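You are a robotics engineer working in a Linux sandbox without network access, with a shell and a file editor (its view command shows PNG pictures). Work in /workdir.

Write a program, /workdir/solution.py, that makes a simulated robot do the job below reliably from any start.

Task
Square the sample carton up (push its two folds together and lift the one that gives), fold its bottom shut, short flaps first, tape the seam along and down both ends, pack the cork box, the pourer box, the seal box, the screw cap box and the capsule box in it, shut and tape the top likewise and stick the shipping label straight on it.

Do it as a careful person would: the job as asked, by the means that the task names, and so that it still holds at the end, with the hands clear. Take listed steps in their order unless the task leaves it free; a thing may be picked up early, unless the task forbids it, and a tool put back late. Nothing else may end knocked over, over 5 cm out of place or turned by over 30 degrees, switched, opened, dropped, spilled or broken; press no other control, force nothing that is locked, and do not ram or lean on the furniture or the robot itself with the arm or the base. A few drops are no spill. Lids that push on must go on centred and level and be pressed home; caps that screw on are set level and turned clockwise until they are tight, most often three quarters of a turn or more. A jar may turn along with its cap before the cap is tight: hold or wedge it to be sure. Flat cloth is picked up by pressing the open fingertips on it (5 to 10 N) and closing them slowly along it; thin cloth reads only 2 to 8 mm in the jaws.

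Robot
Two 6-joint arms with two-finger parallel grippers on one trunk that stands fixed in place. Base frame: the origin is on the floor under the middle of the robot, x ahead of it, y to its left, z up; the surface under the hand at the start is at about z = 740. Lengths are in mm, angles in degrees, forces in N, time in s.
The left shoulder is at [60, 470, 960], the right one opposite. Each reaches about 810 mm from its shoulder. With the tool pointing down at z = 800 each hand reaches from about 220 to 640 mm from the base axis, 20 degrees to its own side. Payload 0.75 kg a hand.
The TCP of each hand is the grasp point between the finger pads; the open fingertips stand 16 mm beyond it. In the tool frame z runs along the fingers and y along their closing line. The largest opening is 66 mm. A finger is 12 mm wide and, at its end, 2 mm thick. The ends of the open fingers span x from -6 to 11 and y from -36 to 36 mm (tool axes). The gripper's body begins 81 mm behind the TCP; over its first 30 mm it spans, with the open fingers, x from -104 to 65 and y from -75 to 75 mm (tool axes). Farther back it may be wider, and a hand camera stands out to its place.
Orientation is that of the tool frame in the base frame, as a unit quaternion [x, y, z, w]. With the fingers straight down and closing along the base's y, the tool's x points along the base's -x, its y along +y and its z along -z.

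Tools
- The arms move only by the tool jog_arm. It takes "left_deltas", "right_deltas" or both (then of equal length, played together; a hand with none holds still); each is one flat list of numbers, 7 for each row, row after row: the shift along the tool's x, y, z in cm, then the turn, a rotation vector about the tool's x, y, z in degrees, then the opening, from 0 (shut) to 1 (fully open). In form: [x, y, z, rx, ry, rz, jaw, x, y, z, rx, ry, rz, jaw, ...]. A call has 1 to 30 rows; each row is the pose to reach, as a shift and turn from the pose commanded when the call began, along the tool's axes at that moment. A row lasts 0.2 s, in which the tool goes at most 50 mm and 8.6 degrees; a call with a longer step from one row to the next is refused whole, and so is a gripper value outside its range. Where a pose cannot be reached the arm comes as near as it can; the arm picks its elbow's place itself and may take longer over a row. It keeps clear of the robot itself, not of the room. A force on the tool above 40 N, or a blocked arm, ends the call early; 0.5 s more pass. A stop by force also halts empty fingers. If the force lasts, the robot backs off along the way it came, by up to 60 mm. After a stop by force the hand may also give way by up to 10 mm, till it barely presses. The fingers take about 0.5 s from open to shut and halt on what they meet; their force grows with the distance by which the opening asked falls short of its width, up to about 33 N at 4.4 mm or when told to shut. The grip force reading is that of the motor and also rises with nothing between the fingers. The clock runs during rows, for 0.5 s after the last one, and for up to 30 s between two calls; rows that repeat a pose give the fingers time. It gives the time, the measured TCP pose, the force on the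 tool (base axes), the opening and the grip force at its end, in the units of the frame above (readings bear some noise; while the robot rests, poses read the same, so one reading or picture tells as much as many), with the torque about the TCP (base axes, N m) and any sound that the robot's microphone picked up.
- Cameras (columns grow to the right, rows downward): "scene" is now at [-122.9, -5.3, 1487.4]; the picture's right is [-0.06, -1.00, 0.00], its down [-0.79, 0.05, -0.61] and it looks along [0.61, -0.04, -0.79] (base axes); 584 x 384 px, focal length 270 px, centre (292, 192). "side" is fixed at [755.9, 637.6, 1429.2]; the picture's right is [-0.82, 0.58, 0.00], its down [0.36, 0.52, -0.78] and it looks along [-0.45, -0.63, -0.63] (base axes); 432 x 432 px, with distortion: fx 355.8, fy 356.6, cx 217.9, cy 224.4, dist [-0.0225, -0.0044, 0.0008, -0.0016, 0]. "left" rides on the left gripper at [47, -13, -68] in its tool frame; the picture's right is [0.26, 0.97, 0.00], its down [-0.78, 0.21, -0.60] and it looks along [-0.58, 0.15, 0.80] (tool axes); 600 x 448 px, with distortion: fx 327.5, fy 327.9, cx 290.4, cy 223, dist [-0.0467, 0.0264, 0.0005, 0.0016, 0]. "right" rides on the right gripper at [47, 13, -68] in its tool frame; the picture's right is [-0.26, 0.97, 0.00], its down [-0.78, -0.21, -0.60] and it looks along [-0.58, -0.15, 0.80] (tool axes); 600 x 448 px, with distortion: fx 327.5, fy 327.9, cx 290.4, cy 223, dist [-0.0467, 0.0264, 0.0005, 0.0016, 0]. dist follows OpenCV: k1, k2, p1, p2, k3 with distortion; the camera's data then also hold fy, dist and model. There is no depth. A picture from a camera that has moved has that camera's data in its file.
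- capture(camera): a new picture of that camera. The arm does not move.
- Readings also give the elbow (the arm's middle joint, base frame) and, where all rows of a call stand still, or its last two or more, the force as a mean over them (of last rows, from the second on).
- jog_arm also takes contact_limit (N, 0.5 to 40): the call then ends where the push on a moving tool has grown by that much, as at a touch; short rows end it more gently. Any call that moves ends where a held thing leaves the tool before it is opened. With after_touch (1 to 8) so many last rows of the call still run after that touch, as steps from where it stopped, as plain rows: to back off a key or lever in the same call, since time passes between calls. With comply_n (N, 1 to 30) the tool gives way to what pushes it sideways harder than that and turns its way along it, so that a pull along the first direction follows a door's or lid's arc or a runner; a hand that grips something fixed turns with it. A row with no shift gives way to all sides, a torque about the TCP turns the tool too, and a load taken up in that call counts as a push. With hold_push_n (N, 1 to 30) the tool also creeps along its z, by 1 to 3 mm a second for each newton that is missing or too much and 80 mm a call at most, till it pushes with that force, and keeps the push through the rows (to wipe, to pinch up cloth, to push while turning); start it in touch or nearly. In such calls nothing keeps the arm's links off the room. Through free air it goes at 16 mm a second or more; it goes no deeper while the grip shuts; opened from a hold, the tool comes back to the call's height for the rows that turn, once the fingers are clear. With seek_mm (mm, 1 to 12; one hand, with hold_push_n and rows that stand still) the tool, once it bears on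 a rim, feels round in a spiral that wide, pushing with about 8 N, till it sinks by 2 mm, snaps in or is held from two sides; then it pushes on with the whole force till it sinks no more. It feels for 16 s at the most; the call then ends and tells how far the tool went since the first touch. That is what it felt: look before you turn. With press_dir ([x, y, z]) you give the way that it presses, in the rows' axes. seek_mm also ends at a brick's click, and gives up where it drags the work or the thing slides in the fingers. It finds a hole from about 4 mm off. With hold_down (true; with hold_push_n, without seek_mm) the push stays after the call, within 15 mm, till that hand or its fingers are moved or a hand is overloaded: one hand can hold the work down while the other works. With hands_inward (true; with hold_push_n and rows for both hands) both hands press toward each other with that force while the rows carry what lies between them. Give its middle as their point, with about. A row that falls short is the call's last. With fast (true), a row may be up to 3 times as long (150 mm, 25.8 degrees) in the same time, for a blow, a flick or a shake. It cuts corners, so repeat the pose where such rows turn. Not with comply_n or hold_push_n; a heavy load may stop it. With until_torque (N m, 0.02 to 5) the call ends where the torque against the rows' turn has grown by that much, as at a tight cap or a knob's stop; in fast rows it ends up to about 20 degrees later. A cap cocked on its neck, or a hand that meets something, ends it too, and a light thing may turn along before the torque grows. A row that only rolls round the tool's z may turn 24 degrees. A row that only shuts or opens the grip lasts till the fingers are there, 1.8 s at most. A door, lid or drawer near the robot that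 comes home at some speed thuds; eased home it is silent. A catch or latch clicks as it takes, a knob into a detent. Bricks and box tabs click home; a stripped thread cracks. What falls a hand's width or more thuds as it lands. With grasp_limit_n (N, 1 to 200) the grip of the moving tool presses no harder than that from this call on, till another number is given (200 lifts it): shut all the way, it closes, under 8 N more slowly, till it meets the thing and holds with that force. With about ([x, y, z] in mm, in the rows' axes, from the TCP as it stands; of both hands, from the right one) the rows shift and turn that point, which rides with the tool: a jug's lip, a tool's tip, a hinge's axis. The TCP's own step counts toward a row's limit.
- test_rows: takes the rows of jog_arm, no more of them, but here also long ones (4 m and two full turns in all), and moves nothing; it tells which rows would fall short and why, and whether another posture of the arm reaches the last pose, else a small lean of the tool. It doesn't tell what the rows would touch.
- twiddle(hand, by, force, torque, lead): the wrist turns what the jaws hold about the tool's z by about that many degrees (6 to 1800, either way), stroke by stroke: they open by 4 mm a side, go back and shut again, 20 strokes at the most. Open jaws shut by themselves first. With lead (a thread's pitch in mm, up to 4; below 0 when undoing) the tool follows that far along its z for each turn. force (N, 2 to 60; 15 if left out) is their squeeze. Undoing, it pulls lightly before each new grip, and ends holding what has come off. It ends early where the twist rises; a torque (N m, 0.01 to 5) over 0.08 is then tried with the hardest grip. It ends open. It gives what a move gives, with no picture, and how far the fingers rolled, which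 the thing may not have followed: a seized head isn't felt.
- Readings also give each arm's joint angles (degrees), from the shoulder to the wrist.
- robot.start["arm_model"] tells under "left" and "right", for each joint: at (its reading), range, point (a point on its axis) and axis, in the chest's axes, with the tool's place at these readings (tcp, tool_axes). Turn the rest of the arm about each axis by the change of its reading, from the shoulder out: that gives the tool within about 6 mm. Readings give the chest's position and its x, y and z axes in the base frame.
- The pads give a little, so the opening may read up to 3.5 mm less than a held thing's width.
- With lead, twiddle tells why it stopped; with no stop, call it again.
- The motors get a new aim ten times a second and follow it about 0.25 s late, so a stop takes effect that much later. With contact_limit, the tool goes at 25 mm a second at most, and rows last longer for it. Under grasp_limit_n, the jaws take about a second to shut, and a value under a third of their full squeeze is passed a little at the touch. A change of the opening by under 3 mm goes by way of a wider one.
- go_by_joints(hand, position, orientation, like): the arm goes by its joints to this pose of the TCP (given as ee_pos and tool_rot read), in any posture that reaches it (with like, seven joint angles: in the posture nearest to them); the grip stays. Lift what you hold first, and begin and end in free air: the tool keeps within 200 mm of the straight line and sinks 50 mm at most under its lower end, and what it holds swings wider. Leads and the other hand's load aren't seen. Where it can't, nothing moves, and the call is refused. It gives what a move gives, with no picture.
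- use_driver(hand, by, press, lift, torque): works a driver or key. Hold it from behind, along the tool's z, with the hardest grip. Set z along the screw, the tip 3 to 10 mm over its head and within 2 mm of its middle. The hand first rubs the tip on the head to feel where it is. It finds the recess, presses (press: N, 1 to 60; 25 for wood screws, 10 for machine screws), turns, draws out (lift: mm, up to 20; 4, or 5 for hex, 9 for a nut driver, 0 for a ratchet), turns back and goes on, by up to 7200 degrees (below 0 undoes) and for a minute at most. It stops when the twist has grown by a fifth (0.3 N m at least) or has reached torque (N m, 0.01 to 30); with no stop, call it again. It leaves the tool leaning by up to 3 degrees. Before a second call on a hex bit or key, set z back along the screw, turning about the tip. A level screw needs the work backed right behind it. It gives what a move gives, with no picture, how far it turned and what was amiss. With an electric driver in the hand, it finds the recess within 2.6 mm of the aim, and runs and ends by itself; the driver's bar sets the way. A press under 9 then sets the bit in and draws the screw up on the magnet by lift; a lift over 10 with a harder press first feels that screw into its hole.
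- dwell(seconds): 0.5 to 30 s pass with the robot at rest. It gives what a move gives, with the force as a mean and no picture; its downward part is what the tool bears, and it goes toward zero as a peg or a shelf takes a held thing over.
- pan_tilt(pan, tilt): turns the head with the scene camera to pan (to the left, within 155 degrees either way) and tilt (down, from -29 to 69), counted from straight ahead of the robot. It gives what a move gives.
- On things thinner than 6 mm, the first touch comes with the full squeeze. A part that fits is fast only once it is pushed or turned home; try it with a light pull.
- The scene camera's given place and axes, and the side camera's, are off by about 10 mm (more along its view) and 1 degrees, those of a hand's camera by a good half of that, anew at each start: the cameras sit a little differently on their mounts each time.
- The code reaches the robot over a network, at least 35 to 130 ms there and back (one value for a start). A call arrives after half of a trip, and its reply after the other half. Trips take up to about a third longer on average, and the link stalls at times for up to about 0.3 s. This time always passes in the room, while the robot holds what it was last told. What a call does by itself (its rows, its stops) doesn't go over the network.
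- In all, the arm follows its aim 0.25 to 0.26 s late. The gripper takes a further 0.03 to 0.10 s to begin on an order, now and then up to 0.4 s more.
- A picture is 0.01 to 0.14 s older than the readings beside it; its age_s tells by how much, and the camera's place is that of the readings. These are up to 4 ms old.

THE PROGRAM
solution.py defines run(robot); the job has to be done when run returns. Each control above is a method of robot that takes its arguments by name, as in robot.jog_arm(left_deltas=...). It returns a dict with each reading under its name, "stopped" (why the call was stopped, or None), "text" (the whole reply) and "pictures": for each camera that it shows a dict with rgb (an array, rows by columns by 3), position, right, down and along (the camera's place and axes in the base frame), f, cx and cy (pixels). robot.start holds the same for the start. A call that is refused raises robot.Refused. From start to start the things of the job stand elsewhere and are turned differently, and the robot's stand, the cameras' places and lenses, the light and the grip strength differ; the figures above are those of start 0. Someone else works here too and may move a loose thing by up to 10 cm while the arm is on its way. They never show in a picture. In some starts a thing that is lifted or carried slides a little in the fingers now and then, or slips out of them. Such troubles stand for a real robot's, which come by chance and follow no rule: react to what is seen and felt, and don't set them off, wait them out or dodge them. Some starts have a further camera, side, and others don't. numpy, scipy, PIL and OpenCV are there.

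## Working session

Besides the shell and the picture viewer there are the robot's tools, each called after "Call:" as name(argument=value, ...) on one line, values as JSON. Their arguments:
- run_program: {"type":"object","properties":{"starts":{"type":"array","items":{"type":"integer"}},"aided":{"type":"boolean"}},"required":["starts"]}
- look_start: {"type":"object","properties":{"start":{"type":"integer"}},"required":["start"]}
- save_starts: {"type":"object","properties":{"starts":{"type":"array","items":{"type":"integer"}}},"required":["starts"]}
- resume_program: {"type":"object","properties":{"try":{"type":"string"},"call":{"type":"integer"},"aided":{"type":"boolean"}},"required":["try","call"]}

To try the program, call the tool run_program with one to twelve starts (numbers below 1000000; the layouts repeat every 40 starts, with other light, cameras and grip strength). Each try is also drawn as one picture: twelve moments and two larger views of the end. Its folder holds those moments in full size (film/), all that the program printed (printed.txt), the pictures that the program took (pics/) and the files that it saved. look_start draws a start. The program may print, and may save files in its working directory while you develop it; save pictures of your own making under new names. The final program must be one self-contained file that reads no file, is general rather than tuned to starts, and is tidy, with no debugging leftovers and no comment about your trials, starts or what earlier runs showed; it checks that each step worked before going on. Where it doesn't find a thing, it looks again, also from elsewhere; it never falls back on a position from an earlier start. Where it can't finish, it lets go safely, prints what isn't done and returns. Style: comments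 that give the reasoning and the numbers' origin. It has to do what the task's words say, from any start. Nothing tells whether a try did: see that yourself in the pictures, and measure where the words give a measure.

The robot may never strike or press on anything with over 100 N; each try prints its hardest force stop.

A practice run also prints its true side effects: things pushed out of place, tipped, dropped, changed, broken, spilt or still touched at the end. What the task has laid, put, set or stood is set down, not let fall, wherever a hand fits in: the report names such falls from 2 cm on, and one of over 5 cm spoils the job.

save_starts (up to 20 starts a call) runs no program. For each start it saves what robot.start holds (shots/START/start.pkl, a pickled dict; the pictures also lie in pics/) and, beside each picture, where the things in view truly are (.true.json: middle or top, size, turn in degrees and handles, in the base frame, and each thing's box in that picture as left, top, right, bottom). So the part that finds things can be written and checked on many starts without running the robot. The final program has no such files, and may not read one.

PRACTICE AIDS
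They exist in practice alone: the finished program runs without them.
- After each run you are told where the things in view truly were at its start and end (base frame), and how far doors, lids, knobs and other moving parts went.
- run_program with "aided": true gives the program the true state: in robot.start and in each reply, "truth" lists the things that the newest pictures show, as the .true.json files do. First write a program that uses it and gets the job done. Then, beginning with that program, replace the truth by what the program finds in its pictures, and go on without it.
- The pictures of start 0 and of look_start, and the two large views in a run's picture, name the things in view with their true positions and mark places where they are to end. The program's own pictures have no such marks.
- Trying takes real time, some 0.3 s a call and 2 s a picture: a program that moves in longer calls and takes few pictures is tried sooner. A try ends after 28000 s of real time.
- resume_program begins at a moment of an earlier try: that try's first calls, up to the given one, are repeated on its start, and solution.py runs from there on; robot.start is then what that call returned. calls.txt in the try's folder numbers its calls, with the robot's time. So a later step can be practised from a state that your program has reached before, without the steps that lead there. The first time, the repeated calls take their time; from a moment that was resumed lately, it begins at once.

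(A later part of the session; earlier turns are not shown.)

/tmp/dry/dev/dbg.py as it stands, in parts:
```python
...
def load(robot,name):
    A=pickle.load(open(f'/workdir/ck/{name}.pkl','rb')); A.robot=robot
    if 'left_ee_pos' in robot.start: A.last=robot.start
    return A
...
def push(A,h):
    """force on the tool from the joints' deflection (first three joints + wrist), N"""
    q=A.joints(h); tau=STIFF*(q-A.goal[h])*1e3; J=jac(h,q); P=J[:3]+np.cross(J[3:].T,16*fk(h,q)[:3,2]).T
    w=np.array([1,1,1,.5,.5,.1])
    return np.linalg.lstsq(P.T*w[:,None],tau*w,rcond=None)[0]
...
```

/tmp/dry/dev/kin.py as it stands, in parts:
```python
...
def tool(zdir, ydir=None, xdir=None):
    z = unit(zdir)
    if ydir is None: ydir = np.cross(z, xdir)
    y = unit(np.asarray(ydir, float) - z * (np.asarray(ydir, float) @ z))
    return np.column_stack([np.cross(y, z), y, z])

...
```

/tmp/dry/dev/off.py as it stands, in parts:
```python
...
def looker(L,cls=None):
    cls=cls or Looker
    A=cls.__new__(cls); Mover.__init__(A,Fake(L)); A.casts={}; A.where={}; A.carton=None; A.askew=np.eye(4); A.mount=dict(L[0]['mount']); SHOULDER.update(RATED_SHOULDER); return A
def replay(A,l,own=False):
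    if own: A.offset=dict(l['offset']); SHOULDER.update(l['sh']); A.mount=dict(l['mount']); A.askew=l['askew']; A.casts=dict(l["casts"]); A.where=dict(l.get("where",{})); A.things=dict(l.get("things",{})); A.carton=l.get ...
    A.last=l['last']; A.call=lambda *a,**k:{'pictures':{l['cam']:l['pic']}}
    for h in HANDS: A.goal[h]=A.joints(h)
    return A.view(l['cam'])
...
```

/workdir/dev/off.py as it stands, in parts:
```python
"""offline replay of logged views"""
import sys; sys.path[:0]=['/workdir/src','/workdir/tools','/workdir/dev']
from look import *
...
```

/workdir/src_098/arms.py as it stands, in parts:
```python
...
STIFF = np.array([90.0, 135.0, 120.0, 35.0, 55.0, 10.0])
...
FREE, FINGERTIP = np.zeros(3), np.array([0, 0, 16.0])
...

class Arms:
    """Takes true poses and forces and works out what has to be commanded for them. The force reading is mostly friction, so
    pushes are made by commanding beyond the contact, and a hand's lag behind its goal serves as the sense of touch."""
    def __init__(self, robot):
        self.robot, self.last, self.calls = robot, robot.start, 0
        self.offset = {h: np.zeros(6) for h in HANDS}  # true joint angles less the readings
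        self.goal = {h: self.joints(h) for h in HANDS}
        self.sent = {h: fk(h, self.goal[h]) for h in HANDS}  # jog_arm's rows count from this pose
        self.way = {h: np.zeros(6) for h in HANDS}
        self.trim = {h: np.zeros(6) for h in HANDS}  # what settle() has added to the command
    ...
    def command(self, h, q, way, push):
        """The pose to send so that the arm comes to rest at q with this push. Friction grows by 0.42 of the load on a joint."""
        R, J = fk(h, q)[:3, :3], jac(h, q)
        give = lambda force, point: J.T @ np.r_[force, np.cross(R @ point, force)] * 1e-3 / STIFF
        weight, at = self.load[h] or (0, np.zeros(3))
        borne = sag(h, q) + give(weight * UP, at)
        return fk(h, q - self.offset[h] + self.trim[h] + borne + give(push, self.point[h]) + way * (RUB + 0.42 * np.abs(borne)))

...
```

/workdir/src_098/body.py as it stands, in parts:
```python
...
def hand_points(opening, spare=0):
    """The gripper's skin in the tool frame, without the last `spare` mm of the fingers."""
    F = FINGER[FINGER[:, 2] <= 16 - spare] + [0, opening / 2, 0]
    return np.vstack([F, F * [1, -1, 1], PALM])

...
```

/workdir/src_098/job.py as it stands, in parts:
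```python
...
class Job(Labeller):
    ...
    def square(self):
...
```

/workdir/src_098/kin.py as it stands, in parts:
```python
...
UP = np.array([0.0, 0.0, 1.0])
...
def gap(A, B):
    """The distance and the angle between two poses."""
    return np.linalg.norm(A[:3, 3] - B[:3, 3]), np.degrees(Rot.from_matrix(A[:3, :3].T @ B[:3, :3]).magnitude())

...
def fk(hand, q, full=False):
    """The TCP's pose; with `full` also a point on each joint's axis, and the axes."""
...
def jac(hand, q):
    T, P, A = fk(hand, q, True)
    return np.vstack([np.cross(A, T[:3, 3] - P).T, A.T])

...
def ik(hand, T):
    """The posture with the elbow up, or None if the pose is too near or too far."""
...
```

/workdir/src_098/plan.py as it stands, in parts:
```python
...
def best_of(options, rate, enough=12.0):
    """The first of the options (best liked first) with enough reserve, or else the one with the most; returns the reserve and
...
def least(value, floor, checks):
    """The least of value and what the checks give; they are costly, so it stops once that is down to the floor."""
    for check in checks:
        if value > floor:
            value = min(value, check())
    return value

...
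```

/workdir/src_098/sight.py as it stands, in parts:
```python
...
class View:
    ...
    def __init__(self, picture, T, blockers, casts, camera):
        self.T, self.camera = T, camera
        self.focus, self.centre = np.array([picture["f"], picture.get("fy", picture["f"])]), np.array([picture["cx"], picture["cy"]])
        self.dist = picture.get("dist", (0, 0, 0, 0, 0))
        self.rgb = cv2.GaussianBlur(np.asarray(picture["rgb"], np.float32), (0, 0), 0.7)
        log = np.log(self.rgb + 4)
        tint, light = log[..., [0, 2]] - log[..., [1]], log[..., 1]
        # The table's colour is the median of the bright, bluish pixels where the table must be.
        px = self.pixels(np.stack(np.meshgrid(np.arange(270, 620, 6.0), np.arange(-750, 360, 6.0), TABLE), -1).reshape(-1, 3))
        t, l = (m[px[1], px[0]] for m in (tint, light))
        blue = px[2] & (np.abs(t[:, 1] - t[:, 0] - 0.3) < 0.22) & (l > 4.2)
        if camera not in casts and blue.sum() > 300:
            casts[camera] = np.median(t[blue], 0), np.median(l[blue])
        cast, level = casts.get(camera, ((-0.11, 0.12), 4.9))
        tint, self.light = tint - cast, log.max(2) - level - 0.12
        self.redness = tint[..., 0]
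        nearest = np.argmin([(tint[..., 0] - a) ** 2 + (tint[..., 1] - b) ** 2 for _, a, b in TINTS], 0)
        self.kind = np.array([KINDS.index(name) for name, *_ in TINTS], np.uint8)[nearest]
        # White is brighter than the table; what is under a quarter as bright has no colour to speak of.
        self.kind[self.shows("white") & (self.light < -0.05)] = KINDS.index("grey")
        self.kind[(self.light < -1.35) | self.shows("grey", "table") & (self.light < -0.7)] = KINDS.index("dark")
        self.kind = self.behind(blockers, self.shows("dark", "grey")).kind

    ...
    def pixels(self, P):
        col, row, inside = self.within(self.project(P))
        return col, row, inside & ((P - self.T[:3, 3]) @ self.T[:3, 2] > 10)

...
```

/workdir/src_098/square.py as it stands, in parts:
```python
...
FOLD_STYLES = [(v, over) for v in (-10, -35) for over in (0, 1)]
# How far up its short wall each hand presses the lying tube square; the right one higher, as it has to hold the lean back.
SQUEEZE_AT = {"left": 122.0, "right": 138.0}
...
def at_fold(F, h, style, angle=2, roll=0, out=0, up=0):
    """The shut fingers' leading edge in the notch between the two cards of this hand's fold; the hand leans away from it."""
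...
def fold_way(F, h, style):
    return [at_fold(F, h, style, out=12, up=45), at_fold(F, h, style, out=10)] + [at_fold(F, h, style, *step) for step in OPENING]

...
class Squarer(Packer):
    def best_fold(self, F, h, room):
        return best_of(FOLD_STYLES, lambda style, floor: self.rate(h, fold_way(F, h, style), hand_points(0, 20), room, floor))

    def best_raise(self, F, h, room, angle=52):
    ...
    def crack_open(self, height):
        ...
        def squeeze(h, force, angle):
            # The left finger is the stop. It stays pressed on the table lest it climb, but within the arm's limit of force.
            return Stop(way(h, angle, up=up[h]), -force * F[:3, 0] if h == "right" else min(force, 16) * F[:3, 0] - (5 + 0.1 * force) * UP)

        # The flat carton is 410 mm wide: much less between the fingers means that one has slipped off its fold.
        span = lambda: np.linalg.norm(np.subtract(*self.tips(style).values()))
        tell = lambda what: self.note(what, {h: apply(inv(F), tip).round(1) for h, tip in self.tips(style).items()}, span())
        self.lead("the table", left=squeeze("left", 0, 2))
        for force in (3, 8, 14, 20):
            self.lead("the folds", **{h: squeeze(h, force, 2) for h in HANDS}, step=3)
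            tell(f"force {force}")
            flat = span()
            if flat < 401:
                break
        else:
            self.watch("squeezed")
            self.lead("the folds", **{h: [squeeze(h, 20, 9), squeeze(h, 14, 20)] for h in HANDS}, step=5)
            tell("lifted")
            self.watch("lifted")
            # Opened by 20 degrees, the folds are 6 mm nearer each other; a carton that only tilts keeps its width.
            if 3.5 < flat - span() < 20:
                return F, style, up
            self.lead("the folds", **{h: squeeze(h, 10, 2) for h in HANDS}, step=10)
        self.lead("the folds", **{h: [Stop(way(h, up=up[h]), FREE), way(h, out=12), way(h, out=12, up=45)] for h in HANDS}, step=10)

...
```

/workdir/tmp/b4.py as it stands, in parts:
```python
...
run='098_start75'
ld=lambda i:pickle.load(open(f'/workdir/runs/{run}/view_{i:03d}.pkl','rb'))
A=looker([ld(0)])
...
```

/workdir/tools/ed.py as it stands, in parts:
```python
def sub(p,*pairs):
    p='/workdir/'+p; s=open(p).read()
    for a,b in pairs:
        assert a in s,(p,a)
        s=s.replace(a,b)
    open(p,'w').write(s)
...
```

```bash
cd /workdir && python - <<'E'
import sys; sys.path.insert(0,'tools')
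from ed import *
sub('src/sight.py',('''        # The table's colour is the median of the bright, bluish pixels where the table must be.
''','''        # Where the table must be, its colour is that of the bluest large group of bright pixels. Log blue/red is 0 to 0.4 for
        # it, as the light goes; white is 0.25 lower and card 0.8.
'''),('''        blue = px[2] & (np.abs(t[:, 1] - t[:, 0] - 0.3) < 0.22) & (l > 4.2)
        if camera not in casts and blue.sum() > 300:
            casts[camera] = np.median(t[blue], 0), np.median(l[blue])
''','''        blueness = t[:, 1] - t[:, 0]
        blue = px[2] & (np.abs(blueness - 0.22) < 0.4) & (l > 4.2)
        if camera not in casts and blue.sum() > 600:
            blue &= np.abs(blueness - np.percentile(blueness[blue], 70)) < 0.1
            casts[camera] = np.median(t[blue], 0), np.median(l[blue])
'''))
sub('src/arms.py',('''class Arms:
''','''def give(hand, q, force, point):
    """How far the joints give under a force at this point of the tool."""
    return jac(hand, q).T @ np.r_[force, np.cross(fk(hand, q)[:3, :3] @ point, force)] * 1e-3 / STIFF

class Arms:
'''),('''        R, J = fk(h, q)[:3, :3], jac(h, q)
        give = lambda force, point: J.T @ np.r_[force, np.cross(R @ point, force)] * 1e-3 / STIFF
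''',''),('give(weight * UP, at)','give(h, q, weight * UP, at)'),('give(push, self.point[h])','give(h, q, push, self.point[h])'))
sub('src/square.py',('''        return best_of(FOLD_STYLES, lambda style, floor: self.rate(h, fold_way(F, h, style), hand_points(0, 20), room, floor))
''','''        """An arm that lags behind its command by some 60 mm counts as blocked, so it must not be too soft for the push."""
        def rate(style, floor):
            value, T = self.rate(h, fold_way(F, h, style), hand_points(0, 20), room, floor), at_fold(F, h, style)
            pushing = lambda q: fk(h, q + give(h, q, -SIDE[h] * FOLD_PUSH[h] * F[:3, 0], FINGERTIP))
            return least(value, max(floor, -40), [lambda: 57 - gap(T, pushing(ik(h, T)))[0]])

        return best_of(FOLD_STYLES, rate)
'''),('''# How far up its short wall''','''# The hardest push on the folds; friction on the table bears part of it for the left finger.
FOLD_PUSH = {"left": 16, "right": 20}
# How far up its short wall'''),('min(force, 16) * F','min(force, FOLD_PUSH[h]) * F'),('for force in (3, 8, 14, 20):','for force in (3, 8, 14, FOLD_PUSH["right"]):'),
('[squeeze(h, 20, 9), squeeze(h, 14, 20)]','[squeeze(h, force, 9), squeeze(h, 14, 20)]'))
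E
export OMP_NUM_THREADS=1 OPENBLAS_NUM_THREADS=1; cat > tmp/b5.py <<'E'
import sys,os; sys.path[:0]=['/workdir/dev']
from off import *
for d in sorted(glob.glob('/workdir/runs/09[68]_*')):
    ld=lambda i:pickle.load(open(d+f'/view_{i:03d}.pkl','rb'))
    A=looker([ld(0)])
    for i in (0,1,2,11,12): replay(A,ld(i))
    old=ld(23)['casts']
    print(d[-12:],[(k,(v[0]-old[k][0]).round(2).astype(float).round(2).tolist(),round(float(v[1]-old[k][1]),2)) if k in old else (k,v) for k,v in A.casts.items()])
E
python tmp/b5.py; W=200 tools/lg.sh 098_start71 fill "xxx" | head -120
```

```text
096_start106 [('scene', [0.0, -0.0], 0.0), ('left', [0.0, -0.0], 0.0), ('right', [0.0, -0.0], -0.0)]
096_start110 [('scene', [-0.0, 0.0], 0.0), ('left', [-0.0, 0.0], 0.0), ('right', [-0.0, 0.0], 0.01)]
/096_start61 [('scene', [0.0, 0.0], 0.0), ('left', [0.0, 0.0], 0.0), ('right', [0.0, -0.0], 0.0)]
/096_start62 [('scene', [-0.0, 0.0], 0.0), ('left', [-0.0, 0.0], 0.0), ('right', [-0.0, 0.0], 0.0)]
/096_start63 [('scene', [-0.0, 0.0], 0.0), ('left', [0.0, 0.0], 0.0), ('right', [-0.0, 0.0], 0.0)]
/096_start65 [('scene', [-0.0, 0.0], 0.0), ('left', [-0.0, 0.0], 0.0), ('right', [0.0, 0.0], -0.0)]
/096_start67 [('scene', [-0.0, 0.0], 0.01), ('left', [-0.0, 0.0], 0.0), ('right', [-0.0, 0.0], 0.0)]
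/096_start98 [('scene', [-0.0, 0.0], 0.0), ('left', [-0.0, 0.0], 0.0), ('right', [0.0, -0.0], 0.0)]
/098_start68 [('scene', [0.0, -0.0], 0.0), ('left', [-0.0, 0.0], 0.0), ('right', [0.0, 0.0], 0.0)]
/098_start69 [('scene', [0.0, -0.0], 0.0), ('left', [0.0, -0.0], -0.01), ('right', [0.01, -0.01], 0.04)]
/098_start71 [('scene', [0.0, -0.0], 0.0), ('left', [0.0, -0.0], 0.0), ('right', [0.0, -0.0], 0.0)]
/098_start72 [('scene', [-0.0, 0.0], 0.0), ('left', [-0.0, 0.0], -0.0), ('right', [0.0, 0.0], 0.0)]
/098_start74 [('scene', [-0.0, 0.0], 0.0), ('left', [-0.0, 0.0], 0.0), ('right', [0.0, -0.0], 0.01)]
/098_start75 [('scene', [0.0, -0.0], -0.0), ('left', (array([-0.03,  0.03], dtype=float32), np.float32(4.7877917))), ('right', [0.0, -0.0], -0.0)]
/098_start76 [('scene', [-0.0, 0.0], 0.0), ('left', [0.0, 0.0], 0.04), ('right', [0.0, 0.0], 0.0)]
/098_start77 [('scene', [-0.0, 0.0], 0.0), ('left', [-0.0, 0.0], 0.0), ('right', [-0.0, 0.0], -0.0)]
/098_start78 [('scene', [-0.0, 0.0], 0.0), ('left', [0.0, -0.0], 0.0), ('right', [0.0, 0.0], 0.0)]
/098_start79 [('scene', [-0.0, 0.0], 0.0), ('left', [-0.0, 0.0], 0.0), ('right', [-0.0, 0.0], 0.0)]
## 098_start71
471 ===== 6 fill t 748.3 cpu 50
472 v201 pick cork Grip(end=0, tilt=33, lean=0, slack=17) 8.3
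476 v203 spot cork [400. 339. 31.] 86.1
480 v204 carton [359.9 -39.3 -77.6 0.3 0.5 -0.3 0. 2.1] 64.5
480 true c[365, -38, 792] yaw -77.5 tilt 0.1 th 89.7 [0, 0, 0, 2]
484 watch over lF[-0.3,0.6,-0.0][0,0,1] rF[-0.3,-0.7,-1.6][1,1,4] c[365, -38, 792] yaw -77.5 tilt 0.0 th 89.7 [0, 0, 0, 2]
486 watch down lF[-0.5,-0.4,0.8][2,3,-4] rF[-0.2,-0.7,-1.7][1,1,4] c[365, -38, 792] yaw -77.4 tilt 0.0 th 89.7 [0, 0, 0, 2]
490 v208 pick pourer Grip(end=0, tilt=40, lean=0, slack=17) 8.4
496 v210 spot pourer [545. 338. -1.] 85.1
500 v211 carton [359.5 -39.2 -77.7 0.4 0.1 -0.4 -1.7 1.8] 60.1
500 true c[365, -38, 792] yaw -77.4 tilt 0.1 th 89.7 [0, 0, 0, 2]
504 watch over lF[0.3,-0.8,-0.4][0,1,1] rF[0.2,-1.0,-2.1][1,2,5] c[365, -38, 792] yaw -77.5 tilt 0.0 th 89.7 [0, 0, 0, 2]
506 watch down lF[1.3,-3.5,-1.3][1,3,-1] rF[0.2,-1.0,-2.2][1,2,5] c[365, -38, 792] yaw -77.5 tilt 0.0 th 89.7 [0, 0, 0, 2]
510 v215 pick seal Grip(end=0, tilt=-8, lean=0, slack=17) 9.6
517 v217 spot seal [359. 223. 121.] 94.5
521 v218 carton [359.7 -39.6 -77.2 0.4 0.7 -0.1 -0.8 2. ] 78.8
521 true c[365, -38, 792] yaw -77.5 tilt 0.1 th 89.7 [0, 0, 0, 2]
524 watch over lF[0.3,-0.5,-0.1][0,1,0] rF[0.5,-1.2,-2.3][0,2,5] c[365, -38, 792] yaw -77.5 tilt 0.1 th 89.7 [0, 0, 0, 2]
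526 watch down lF[0.6,-1.0,-0.5][0,2,0] rF[0.6,-1.2,-2.3][0,2,5] c[365, -38, 792] yaw -77.5 tilt 0.1 th 89.7 [0, 0, 0, 2]
530 v222 pick screw cap Grip(end=0, tilt=0, lean=0, slack=17) 12.0
536 v224 spot screw cap [467. 251. 173.] 97.6
540 v225 carton [360.1 -39.7 -77.6 0.4 0.6 -0.1 -0.5 2.3] 84.3
540 true c[365, -38, 792] yaw -77.5 tilt 0.1 th 89.7 [0, 0, 0, 2]
545 watch over lF[-0.3,1.1,0.5][-1,-1,-1] rF[0.7,-1.3,-2.5][0,2,5] c[365, -38, 792] yaw -77.5 tilt 0.0 th 89.7 [0, 0, 0, 2]
547 watch down lF[1.4,-2.6,-6.2][1,-3,13] rF[0.7,-1.3,-2.5][0,2,5] c[372, -48, 792] yaw -77.3 tilt 0.1 th 89.7 [-3, 0, 0, 0]
553 v230 pick capsule Grip(end=0, tilt=0, lean=0, slack=17) 16.0
560 v232 spot capsule [299. 305. 91.] 81.1
564 v233 carton [364.7 -46.1 -77.9 0.3 2. -0.2 -0.1 1.3] 75.6
564 true c[371, -45, 792] yaw -77.6 tilt 0.1 th 89.7 [-2, 0, 0, 2]
570 watch over lF[0.0,0.2,-0.4][0,-1,2] rF[0.7,-1.3,-2.5][0,2,5] c[371, -45, 792] yaw -77.6 tilt 0.1 th 89.7 [-2, 0, 0, 2]
572 watch down lF[1.4,-1.7,-6.3][-1,-5,16] rF[0.7,-1.3,-2.5][0,2,5] c[371, -45, 792] yaw -77.7 tilt 0.2 th 89.7 [-2, 0, 0, 2]
576 ===== 7 close_top t 926.4 cpu 60
577 v238 spot gun [674. -542. 34.] 89.3
577 v238 spot label [601. 138. -7.] 64.3
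577 v238 carton [364.9 -46.5 -77.7 0.3 1.6 0.6 -0. 1.4] 71.6
577 true c[371, -45, 792] yaw -77.6 tilt 0.1 th 89.7 [-1, 0, 0, 2]
577 v238 carry the carton (0, (58, 58, 58)) 8.9
577 v238 carry the carton (0, (35, 35, 35)) 15.2
585 v241 carton [365.4 -45.8 -78.4 0.5 -0. -0.5 -0.6 1.2] 57.5
585 true c[371, -45, 792] yaw -77.5 tilt 0.1 th 89.7 [-1, 0, 0, 0]
587 watch carrying lF[0.1,-7.0,-3.0][8,-3,9] rF[-1.9,10.6,-3.0][7,-4,4] c[377, -48, 792] yaw -78.4 tilt 0.1 th 89.7 [-1, 0, 0, 0]
589 watch carrying lF[6.1,-4.1,-3.1][-5,-11,14] rF[-5.4,8.8,-2.4][4,-8,4] c[379, -193, 798] yaw -49.9 tilt 2.8 th 89.7 [-1, 0, 0, 0]
591 watch carrying lF[5.9,-3.7,-3.6][-5,-12,17] rF[-5.4,9.2,-2.8][5,-8,4] c[379, -194, 793] yaw -50.0 tilt 0.2 th 89.7 [-1, 0, 0, 0]
593 watch carrying lF[-0.1,1.4,-1.4][0,-6,8] rF[-0.2,-0.3,-2.6][2,2,6] c[379, -190, 792] yaw -49.8 tilt 0.0 th 89.7 [-1, 0, 0, 0]
596 v248 carton [373.7 -194.6 -48.4 -0.5 -3.1 0.7 2. 2.7] 55.7
596 true c[379, -190, 792] yaw -49.8 tilt 0.0 th 89.7 [-1, 0, 0, 0]
604 v251 carton [373.2 -192. -48.8 0.3 0.8 0.2 -0.7 2.6] 66.4
604 true c[379, -190, 792] yaw -49.8 tilt 0.0 th 89.7 [-1, 0, 0, 2]
606 watch tuck lF[2.5,-3.1,-2.2][-3,-2,4] rF[-3.5,6.1,-3.5][8,-12,5] c[376, -189, 792] yaw -49.8 tilt 0.1 th 89.7 [22, 2, 0, 2]
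608 watch tuck lF[3.7,-4.2,-2.7][-7,-1,-1] rF[-2.8,4.6,-3.9][7,-8,4] c[361, -171, 792] yaw -50.8 tilt 0.0 th 89.7 [71, 20, 0, 2]
609 force {'right': [-1.3, -5.9, 29.2]}
610 watch tuck lF[0.8,-1.5,-2.4][-1,2,-4] rF[0.1,5.7,-12.0][8,-8,16] c[361, -171, 792] yaw -50.8 tilt 0.0 th 89.7 [99, 42, 0, 2]
612 watch tuck lF[0.7,-1.8,-0.7][0,1,0] rF[0.5,-0.1,0.2][-1,0,-1] c[354, -164, 792] yaw -51.1 tilt 0.0 th 89.7 [51, 18, 0, 2]
615 v258 carton [349.5 -168.8 -50.9 0.5 51.6 19.7 1.2 4.2] 73.3
615 true c[354, -164, 792] yaw -51.1 tilt 0.0 th 89.7 [51, 18, 0, 2]
622 v261 carton [348.5 -165.1 -50.5 0.5 22.4 52. 0.6 2.1] 53.8
622 true c[354, -164, 792] yaw -51.1 tilt 0.0 th 89.7 [51, 18, 0, 2]
624 watch down lF[0.4,-0.5,-3.7][-1,1,-3] rF[0.3,-0.2,-4.6][0,1,1] c[355, -164, 792] yaw -51.1 tilt 0.1 th 89.7 [97, 89, 0, 2]
628 watch settled lF[-0.7,0.4,-3.2][1,2,-2] rF[0.1,-0.4,-3.7][0,0,0] c[354, -164, 792] yaw -51.1 tilt 0.1 th 89.7 [98, 90, 0, 2]
630 watch clamped lF[-0.4,0.3,-3.3][0,1,-2] rF[0.3,-0.1,-2.3][-2,-1,-2] c[353, -165, 792] yaw -51.5 tilt 0.1 th 89.7 [91, 87, 0, 2]
632 watch turned lF[0.7,-0.6,-4.6][-1,0,1] rF[-1.3,0.5,-4.7][2,-1,1] c[354, -165, 792] yaw -51.0 tilt 0.2 th 89.7 [95, 94, 49, 48]
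635 watch opened lF[-0.4,-0.6,-5.4][2,2,1] rF[0.1,0.8,-0.4][0,-1,0] c[360, -163, 792] yaw -50.1 tilt 0.1 th 89.8 [93, 87, 23, 50]
637 watch 50 lF[-1.0,0.3,-5.0][3,1,1] rF[2.2,2.9,-0.3][-4,-4,-5] c[360, -164, 792] yaw -50.2 tilt 0.1 th 89.8 [93, 87, 46, 50]
638 force {'right': [-8.9, -9.5, 33.0]}
639 watch 90 lF[-1.3,0.7,-4.8][3,1,1] rF[3.3,6.0,-13.4][-4,-4,1] c[360, -164, 792] yaw -50.2 tilt 0.0 th 89.8 [93, 90, 89, 50]
640 force {'right': [-7.9, -9.1, 33.9]}
641 force {'right': [-7.7, -8.3, 35.2]}
642 watch 50 lF[-1.9,-1.8,-2.4][5,2,2] rF[3.1,5.8,-13.1][-4,-4,1] c[360, -164, 792] yaw -50.4 tilt 0.1 th 89.8 [90, 90, 90, 49]
643 force {'right': [-6.9, -6.6, 30.2]}
644 watch 90 lF[-1.3,-1.2,-8.5][7,4,0] rF[3.1,5.6,-13.0][-4,-4,1] c[360, -164, 792] yaw -50.4 tilt 0.1 th 89.8 [90, 90, 90, 89]
649 v273 carton [352.5 -167.2 -50.6 0.5 88.5 87.5 50.2 47.3] 74.1
649 true c[359, -164, 792] yaw -50.1 tilt 0.0 th 89.8 [87, 88, 51, 48]
649 v273 carton [353.7 -167.1 -49.6 -0. 52. 42.6 0. -2.6] 25.3
649 true c[359, -164, 792] yaw -50.1 tilt 0.0 th 89.8 [87, 88, 51, 48]
649 v273 carton [352.3 -167. -50.6 0.6 88.3 85.7 50.3 47.2] 74.6
649 true c[359, -164, 792] yaw -50.1 tilt 0.0 th 89.8 [87, 88, 51, 48]
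649 v273 carton [351.1 -165.9 -50.2 0.1 60.9 63. 28.6 47.4] 47.1
649 true c[359, -164, 792] yaw -50.1 tilt 0.0 th 89.8 [87, 88, 51, 48]
649 v273 carton [350.9 -165.7 -50.1 0.1 87.1 86.8 31.8 47.7] 58.9
649 true c[359, -164, 792] yaw -50.1 tilt 0.0 th 89.8 [87, 88, 51, 48]
649 ===== 8 seal t 1020.1 cpu 72
652 v275 carton [353.1 -165.9 -49.8 0.3 87.4 86.9 49.4 47.7] 80.2
652 true c[360, -164, 792] yaw -50.1 tilt 0.1 th 89.8 [87, 88, 51, 48]
654 watch pressed lF[2.0,-4.5,-12.2][0,3,1] rF[0.4,2.3,-0.3][0,-4,-2] c[360, -164, 792] yaw -50.1 tilt 0.1 th 89.8 [90, 90, 89, 89]
657 v278 carton [353.1 -163.8 -50.3 0.6 90. 90. 88.7 90.3] 88.3
657 true c[359, -164, 792] yaw -50.2 tilt 0.2 th 89.8 [90, 0, 89, 89]
657 v278 reach the tape gun GunGrip(slant=50, askew=0) 33.0
664 v280 spot gun [672. -544. 34.] 80.9
664 v280 reach the tape gun GunGrip(slant=50, askew=0) 33.2
672 v281 gun in hand [37.9 -207.5 11.8 -1.4] 51.4
675 watch near 150 -60 lag [-1. 1. 3.] bias [0. 0. 0.] lF[1.6,-3.8,-11.9][0,2,1] rF[0.0,-0.2,0.9][-1,-1,-3] c[359, -164, 792] yaw -50.1 tilt 0.1 th 89.8 [90, 0, 89, 89] roller [149, 10, -63] op 21.8
677 watch near 143 -60 lag [-0. 0. 0.] bias [-0. 1. 3.] lF[1.6,-3.7,-11.8][0,2,1] rF[0.0,-0.2,0.8][-1,-1,-3] c[359, -164, 792] yaw -50.1 tilt 0.1 th 89.8 [90, 0, 89, 89] roller [141, 11, -60] op 21.8
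678 force {'left': [-3.8, 5.7, 27.7]}
678 REPLY None ['heard: rip']
679 watch touch 136 -60 lag [-3. 4. 1.] bias [-1. 1. 3.] lF[3.8,-6.5,-11.9][0,2,1] rF[-3.5,6.8,-0.6][-2,-5,-2] c[359, -164, 792] yaw -50.1 tilt 0.1 th 89.8 [90, 0, 89, 89] roller [139, 11, -64] op 23.
681 watch touch 136 -60 lag [-3. 3. -2.] bias [3. 4. 4.] lF[3.8,-6.4,-11.9][0,2,1] rF[-2.5,7.1,-1.2][-6,-5,-1] c[359, -164, 792] yaw -50.1 tilt 0.1 th 89.8 [90, 0, 89, 89] roller [139, 15, -62] op 23.
682 REPLY None ['heard: rip, snap, rip']
683 watch roll 136 -38 lag [-2. 3. 4.] bias [3. 7. 2.] lF[3.6,-6.2,-11.8][0,2,1] rF[-2.2,6.6,0.1][-8,-6,-6] c[359, -164, 792] yaw -50.1 tilt 0.1 th 89.8 [90, 0, 89, 89] roller [138, 15, -46] op 23.4
684 force {'left': [-4.0, 5.0, 28.3]}
684 REPLY None ['heard: rip']
685 watch roll 136 -12 lag [-2. 1. -1.] bias [2. 9. 5.] lF[3.8,-6.5,-11.9][0,2,1] rF[-1.9,7.4,-0.7][-9,-7,-4] c[359, -164, 792] yaw -50.1 tilt 0.1 th 89.8 [90, 0, 89, 89] roller [139, 17, -16] op 23.4
688 v288 gun in hand [37.4 -207.5 13.1 0.4] 45.0
689 watch over 98 27 lag [-2. -11. -1.] bias [2. 10. 4.] lF[1.5,-3.6,-11.8][0,2,1] rF[-1.3,-0.8,2.3][1,0,-3] c[359, -164, 792] yaw -50.1 tilt 0.1 th 89.8 [90, 0, 89, 89] roller [104, 26, 25] op 21.8
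691 v290 gun in hand [36.5 -207.5 15. -0. ] 46.4
692 watch near 94 19 lag [-2. -2. 1.] bias [0. 1. 4.] lF[1.6,-3.8,-11.9][0,2,1] rF[-1.3,-0.5,2.5][0,-2,-4] c[359, -164, 792] yaw -50.1 tilt 0.1 th 89.8 [90, 0, 89, 89] roller [98, 9, 16] op 21.8
693 REPLY None ['heard: rip, rip']
694 v292 gun in hand [36.5 -207.5 15.6 -0.3] 50.0
695 watch roll 65 14 lag [-7. 1. -3.] bias [-1. -0. 4.] lF[1.4,-3.4,-11.6][0,2,0] rF[-2.5,1.5,-5.2][5,-7,-1] c[359, -164, 792] yaw -50.1 tilt 0.1 th 89.8 [90, 0, 90, 90] roller [75, 8, 14] op 21.8
696 REPLY None ['heard: rip']
697 v294 gun in hand [36.5 -207.5 16.7 -1.4] 46.0
698 watch roll 20 14 lag [-2. -1. -3.] bias [-7. 1. 3.] lF[1.3,-3.3,-11.5][0,2,0] rF[-2.6,1.5,-5.5][7,-6,0] c[359, -164, 792] yaw -50.1 tilt 0.1 th 89.8 [90, 0, 90, 90] roller [24, 9, 14] op 21.8
699 REPLY None ['heard: rip']
700 v296 gun in hand [36.3 -207.5 18.1 -1.9] 39.6
701 watch roll -25 14 lag [3. -2. -3.] bias [-9. -0. 3.] lF[1.3,-3.3,-11.5][0,2,0] rF[-2.5,0.9,-5.6][6,-3,0] c[359, -164, 792] yaw -50.1 tilt 0.1 th 89.8 [90, 0, 90, 90] roller [-26, 11, 14] op 21.8
702 v297 steady the carton (-70, -60, 35, 0) 23.0
705 REPLY None ['heard: rip']
706 watch roll -72 14 lag [0. -2. -4.] bias [-6. -2. 3.] lF[-0.1,0.6,-10.5][0,-2,3] rF[-2.4,1.0,-5.9][7,-3,1] c[359, -165, 792] yaw -49.9 tilt 0.3 th 89.8 [90, 90, 89, 90] roller [-69, 10, 14] op 21.8
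707 REPLY None ['heard: rip']
708 watch roll -113 14 lag [-2. -2. -4.] bias [-6. -3. 4.] lF[0.1,0.3,-10.6][0,-1,3] rF[-2.9,0.7,-5.4][9,-3,0] c[359, -165, 792] yaw -49.9 tilt 0.3 th 89.8 [90, 90, 89, 90] roller [-109, 7, 14] op 21.
```

```bash
cd /workdir && export OMP_NUM_THREADS=1 OPENBLAS_NUM_THREADS=1; cat src/pack.py; python tools/views.py 098_start71 4 480 205 207 212 213 214 218 219 221 225 227 233 237; python - <<'E'
import pickle
for i in range(204,262):
    l=pickle.load(open(f'/workdir/runs/098_start71/view_{i:03d}.pkl','rb'))
    t={x['name'][:4]:(list(map(int,x['centre'])),int(x['yaw'])) for x in l['truth'] or [] if 'box' in x['name'] and x['centre'][1]<100}
    if l['cam']=='scene': print(i,l['n'],t)
E
```

```text
from carry import *
from functools import cache

# ---- The small boxes ----

# The boxes stand on the short bottom flaps.
FLOOR = CARD + 3.5
BOX_WEIGHT = 1.0
# The jaws' rail is 152 mm wide and the carton 170, so the hand can only work near the seam's line: the boxes go lengthwise,
# two of them on others (78 and 76 mm high, under the 94 of the walls), and the hand rolls to set them off the middle.
# A slot: u of the box's middle; v of the edge that lands first; the side toward which the box lies from that edge; what it
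# stands on; and the hand's tilt that mostly suits.
Slot = namedtuple("Slot", "u v side under tilt")
SLOTS = {"cork": Slot(55, -25, 1, None, 30), "pourer": Slot(55, -24, 1, "cork", 30), "seal": Slot(-48, 30, 1, None, 0),
         "screw cap": Slot(-50, -6, -1, None, 0), "capsule": Slot(-49, -7, -1, "screw cap", 0)}
# end: which way round; tilt along the box and lean across it; slack: how much wider than the box the jaws open.
Grip = namedtuple("Grip", "end tilt lean slack", defaults=(0, 17))

def grips(tilts, leans=(0,)):
    return [Grip(end, tilt, lean, slack) for lean in leans for slack in ((17, 10) if lean == 0 else (20,)) for tilt in tilts for end in (0, 1)]

ANY_GRIP = grips((0, 15, -15, 30, -30, 42, -42, 52, -52), (0, 12, -12, 22, -22))

def grip_on_box(name, tilt, lean=0):
    """The TCP in the box's frame: across its width, 5 mm under its top, which leaves the most of the fingers' length free."""
    return pose([0, 0, BOXES[name][2] / 2 - 5 - abs(lean) / 4], rx(np.radians(lean)) @ aimed(0, 90 - tilt))

def jaw_for(name, slack):
    return min(1.0, (BOXES[name][1] + slack) / 66)

def pick_way(name, x, grip):
    T = on_table(x, BOXES[name][2] / 2) @ pose([0, 0, 0], yawed(180 * grip.end)) @ grip_on_box(name, grip.tilt, grip.lean)
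    return [shifted(T, 55 * UP), shifted(T, 20 * UP), T]

def in_slot(C, name, roll, reverse):
    slot, (_, width, height) = SLOTS[name], BOXES[name]
    edge = C.T @ pose([slot.u, slot.v, FLOOR + (BOXES[slot.under][2] if slot.under else 0) - C.rim], rx(np.radians(slot.side * roll)))
    return edge @ pose([0, slot.side * width / 2, height / 2], yawed(180 * reverse))

def slot_way(C, name, tilt, roll, reverse, lean):
    """From 3 mm over the slot up to above the flaps. On the way the hand leans toward its own end, which spares reach."""
    T = shifted(in_slot(C, name, roll, reverse) @ grip_on_box(name, tilt), 3 * UP)
    rise = TABLE + UPRIGHT + FLAP + 55 + lean / 2 - T[2, 3]
    leans = -lean * np.array([0, 0, 0, 0, 0.15, 0.35, 0.55, 0.8, 1])
    return [shifted(swung(T, T[:3, 3], C.v, a), z * UP - 1.6 * a * C.u) for z, a in zip(np.linspace(0, rise, 9), leans)]

class OutOfReach(Exception):
    """None of the grips asked for will do."""

class Packer(Carrier):
    def __init__(self, robot):
        super().__init__(robot)
        self.holding = {}  # hand -> the box in it and the way by which it was taken

    def slot_plan(self, name, C):
        """The reserve, the hand's tilt and its way into the box's slot. The walls are taken thick, so no point slips through them."""
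        walls = [(C.hinge(k) @ pose([0, -25, FLAP - 100]), [LENGTH + 100, 50, 200]) for k in range(4)]
        room = Blocks(FIXED + walls + [(in_slot(C, n, 0, 0), BOXES[n]) for n in list(BOXES)[:list(BOXES).index(name)]])
        hand, best = hand_points(BOXES[name][1] + 8), (-2, None, None)
        for tilt, reverse, lean, roll in product((0, 8, 26, 33, 40, -8), (0, 1), (0, 12, 24, 36), range(0, 33, 3)):
            way = slot_way(C, name, tilt, roll, reverse, lean)
            value = self.rate("left", way, hand, room, best[0] + 0.4)
            if value > best[0] + 0.4:
                box = skin([(inv(grip_on_box(name, tilt)), BOXES[name])], 35)
                value = min(value, *(room.distance(apply(T, box)) for T in way[1:]))
            if value > best[0] + 0.4:
                best = (value, tilt, way)
        return best

    def best_grip(self, h, name, x, options, room, enough=6):
        return best_of(options, lambda grip, floor: self.rate(h, pick_way(name, x, grip), hand_points(66 * jaw_for(name, grip.slack)), room, floor), enough)

    def check_hold(self, h, name):
        """The pads give by about 2 mm."""
        if abs(self.opening(h) - (BOXES[name][1] - 2)) > 5:
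            raise Stuck(f"the {name} box is not in the jaws")

    def pick(self, h, name, options):
        """Take the box with one of these grips and return that; None if the box lies where none will do."""
        chosen = [None]

        def plan():
            value, chosen[0] = self.best_grip(h, name, self.where[name], options, self.room([name]))
            self.note("pick " + name, chosen[0], value)
            if value < -1:
                raise OutOfReach
            jaws[h] = jaw_for(name, chosen[0].slack)
            return {h: pick_way(name, self.where[name], chosen[0])}

        try:
            jaws = {}
            way = self.approach(plan, jaws, lambda: on_table(self.where[name]), lambda views: self.follow(name, h, views))[h]
        except OutOfReach:
            return None
        self.lead(f"the way to the {name} box", **{h: way}, step=14)
        self.grip(**{h: 0.0}, hold=4)
        self.check_hold(h, name)
        self.held[h], self.load[h] = skin([(inv(grip_on_box(name, chosen[0].tilt)), BOXES[name])], 30), (BOX_WEIGHT, np.zeros(3))
        self.holding[h] = name, way
        del self.things[name]
        self.lead(f"the {name} box", **{h: way[0]}, step=20)
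        return chosen[0]

    def release(self, h, name, way):
        """Lower the box along the way (given from its end), let go and come back."""
        self.go(h, way[-1])
        self.settle(h, tol=1.5)
        self.check_hold(h, name)
        self.watch("over")
        self.move(**{h: way[-2::-1]}, step=22)
        self.watch("down")
        self.held[h], self.load[h] = np.zeros((0, 3)), None
        del self.holding[h]
        self.grip(**{h: jaw_for(name, 8)}, hold=2)
        self.lead(f"the {name} box", **{h: way[1:]}, step=30)

    def in_carton(self, name, view):
        """Whether the box's colour shows inside the carton's mouth."""
        P = apply(self.carton.T, corners(range(-115, 116, 5), range(-80, 81, 5), [0]))
        return np.isin(view.kinds_at(P), [KINDS.index(kind) for kind in BOX_COLOURS[name]]).sum() > 12

    def pack(self, name):
        """The hand has to hold the box at about the tilt that its slot needs; where it cannot, the box is first set aside."""
        for _ in range(4):
            _, tilt, way = self.slot_plan(name, self.carton)
            if not way:
                raise Stuck(f"the left hand cannot reach the {name} box's place")
            grip = self.pick("left", name, grips([tilt + off for off in (0, -6, 6, -12, 12)]))
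            if grip:
                break
            self.stage(name)
        else:
            raise Stuck(f"the {name} box cannot be taken")
        C, dip = self.carton, BOXES[name][0] / 2 * sind(abs(grip.tilt - tilt))
        # The scene camera alone is less exact than what is known, but it tells if the carton has been moved.
        if (self.spot_carton([self.view("scene")]) or 0) < 10:
            self.place(C)
        self.release("left", name, [shifted(self.carton.T @ inv(C.T) @ T, dip * UP) for T in way])
        if any(self.in_carton(name, view) for view in self.glance("left")):
            del self.where[name]
        else:
            self.retrieve(name)
        if name in self.where:
            raise Stuck(f"the {name} box has fallen beside the carton")

    def retrieve(self, name):
        """Look for a box that has left the hand: in the carton, and then on the table."""
        if self.carton and self.carton.rim == UPRIGHT and self.in_carton(name, self.peek("left", self.carton.at(0, 0, 0), faces=[0.55 * UP])):
            del self.where[name]
        else:
            self.seek(name, "left")

    def tow(self, name):
        """Where neither hand can grip a box, the shut fingertips press on it and draw it to where one can."""
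        x, room, height = self.where[name], self.room([name]), BOXES[name][2]
        others = Blocks([block for other, blocks in self.things.items() if other != name for block in blocks])

        def way(h, by, azimuth, pitch, roll):
            # They press a little short of the box's middle; beside the platform, where they have no room there, near its far side.
            top = np.r_[self.where[name][:2] + ([14, 0] if x[0] < 250 else -8 * unit(by)), TABLE + height + 3]
            R = aimed(heading(np.r_[x[:2], 0] - SHOULDER[h]) + azimuth, pitch, roll)
            return [tip_at(top + [*(f * by), z], R) for f, z in ((0, 40), (0, 0), (0.5, 0), (1, 0), (1, 40))]

        def rate(option, floor):
            h, by = option[:2]
            outlines = [skin(bulk(name, x + [*(f * by), 0]), 25) for f in (0.3, 0.65, 1)]
            pressing = lambda: self.guard_gap(h, self.command(h, ik(h, way(*option)[1]), 0, -4 * UP), hand_points(0)) - 4
            checks = [lambda: self.rate(h, way(*option), hand_points(0, 20), room, floor), pressing, lambda: reserves(tuple(by))]
            return least(min(min(map(others.distance, outlines)), self.inside_table(outlines[-1])), floor, checks)

        reserves = cache(lambda by: max(self.best_grip(h, name, x + [*by, 0], ANY_GRIP, room, 8)[0] for h in HANDS))
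        options = [(h, far * yawed(a)[:2, 0], azimuth, pitch, roll) for far in (50, 90) for a in range(0, 360, 30) for h in HANDS
                   for pitch, azimuth, roll in product((55, 38, 78), (0, -25, 25), (0, 180, 90))]
        h, by, *style = self.choose(f"draw the {name} box nearer", options, rate, 8)
        self.park(OTHER[h])
        stops = self.approach(lambda: {h: way(h, by, *style)}, {h: 0.0}, lambda: on_table([*self.where[name][:2], 0]), lambda views: self.follow(name, h, views))[h]
        # The pads grip the box better than the box grips the table: 4 N down makes about 2 N of drag.
        pull = np.r_[2 * unit(by), -4]
        self.lead(f"the {name} box", **{h: [stops[1], Stop(push=-4 * UP), Stop(push=pull), *stops[2:4], Stop(push=FREE), stops[4]]}, step=10)
        self.put(name, self.where[name] + [*by, 0])
        self.follow(name, h, self.glance(h))

    def free_spot(self, h, name, tilt):
        """Where this hand can set the box down, held at this tilt, so that the left hand can take it from there as it needs to.
        The left hand's spots are final, so they also lie off the ways of the carton and the hands."""
        room, final = self.room([name]), h == "left"
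        later = self.room([name, "flat carton"], carton=self.packing.blocks()) if final else room
        taken = Blocks([block for other, blocks in self.things.items() if other != name for block in blocks])
        next_grips = grips([SLOTS[name].tilt] if final else [0, 20, -20])[:6 - 4 * final]

        def rate(option, floor):
            x, own = option[0], bulk(name, option[0])
            outline = skin(own, 25)
            value = min(taken.distance(outline) - 12, self.inside_table(outline), Blocks(own).distance(self.keep_out) - 6 if final else 99)
            if value > max(floor, 0):
                value = min(value, self.best_grip(h, name, x, [option[1]], room)[0])
            if value > max(floor, 0):
                value = min(value, self.best_grip("left", name, x, next_grips, later, 10)[0])
            return value

        spots = sorted(product(range(200, 620, 20), range(100, 460, 20) if final else range(-100, 140, 20)),
                       key=lambda p: np.hypot(p[0] - 400, 1.5 * (p[1] - 400)) * final - p[1] * (not final))
        spots = [p for p in spots if min(taken.distance(np.array([[*p, TABLE + 10]])) - 33, self.inside_table(np.array(p)) - 21) > 0]
        return self.choose(f"set the {name} box aside", (((*p, yaw), Grip(0, tilt, 0, 8)) for p in spots for yaw in range(0, 360, 30)), rate, 9)

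    def stage(self, name):
        """Set a box aside; where the left hand can't get it, the right one first hands it over by way of the table."""
        for _ in range(5):
            room = self.room([name])
            values = {h: self.best_grip(h, name, self.where[name], ANY_GRIP, room)[0] for h in HANDS}
            h = "left" if values["left"] >= min(2, values["right"]) else "right"
            if values[h] < 0:
                self.tow(name)
                continue
            self.park(OTHER[h])
            grip = self.pick(h, name, ANY_GRIP)
            if grip:
                x, down = self.free_spot(h, name, grip.tilt)
                self.release(h, name, [shifted(T, (2.5 + abs(grip.lean) / 4) * UP) for T in pick_way(name, x, down)[::-1]])
                self.put(name, x)
                self.follow(name, h, self.glance(h))
                if h == "left":
                    return
                self.park(h)
        raise Stuck(f"the {name} box cannot be moved")

    def awkward(self, name):
        """Whether the box lies where the carton or the hands have to go, or where the left hand won't get it for packing."""
        later = self.room(["flat carton", *BOXES], carton=self.packing.blocks())
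        return Blocks(self.things[name]).distance(self.keep_out) < 6 or self.best_grip("left", name, self.where[name], ANY_GRIP, later, 3)[0] < 3

    def clear(self):
        """Set aside the boxes that lie awkwardly, the easiest to take first."""
        for _ in range(10):
            names = [name for name in BOXES if name in self.where and self.awkward(name)]
            if not names:
                return
            self.stage(max(names, key=lambda name: min(6, self.best_grip("left", name, self.where[name], ANY_GRIP, self.room([name]))[0]) + self.where[name][1] / 1e3))
        raise Stuck("there is no room for the boxes")Traceback (most recent call last):
  File "<stdin>", line 3, in <module>
ModuleNotFoundError: No module named 'body'
```

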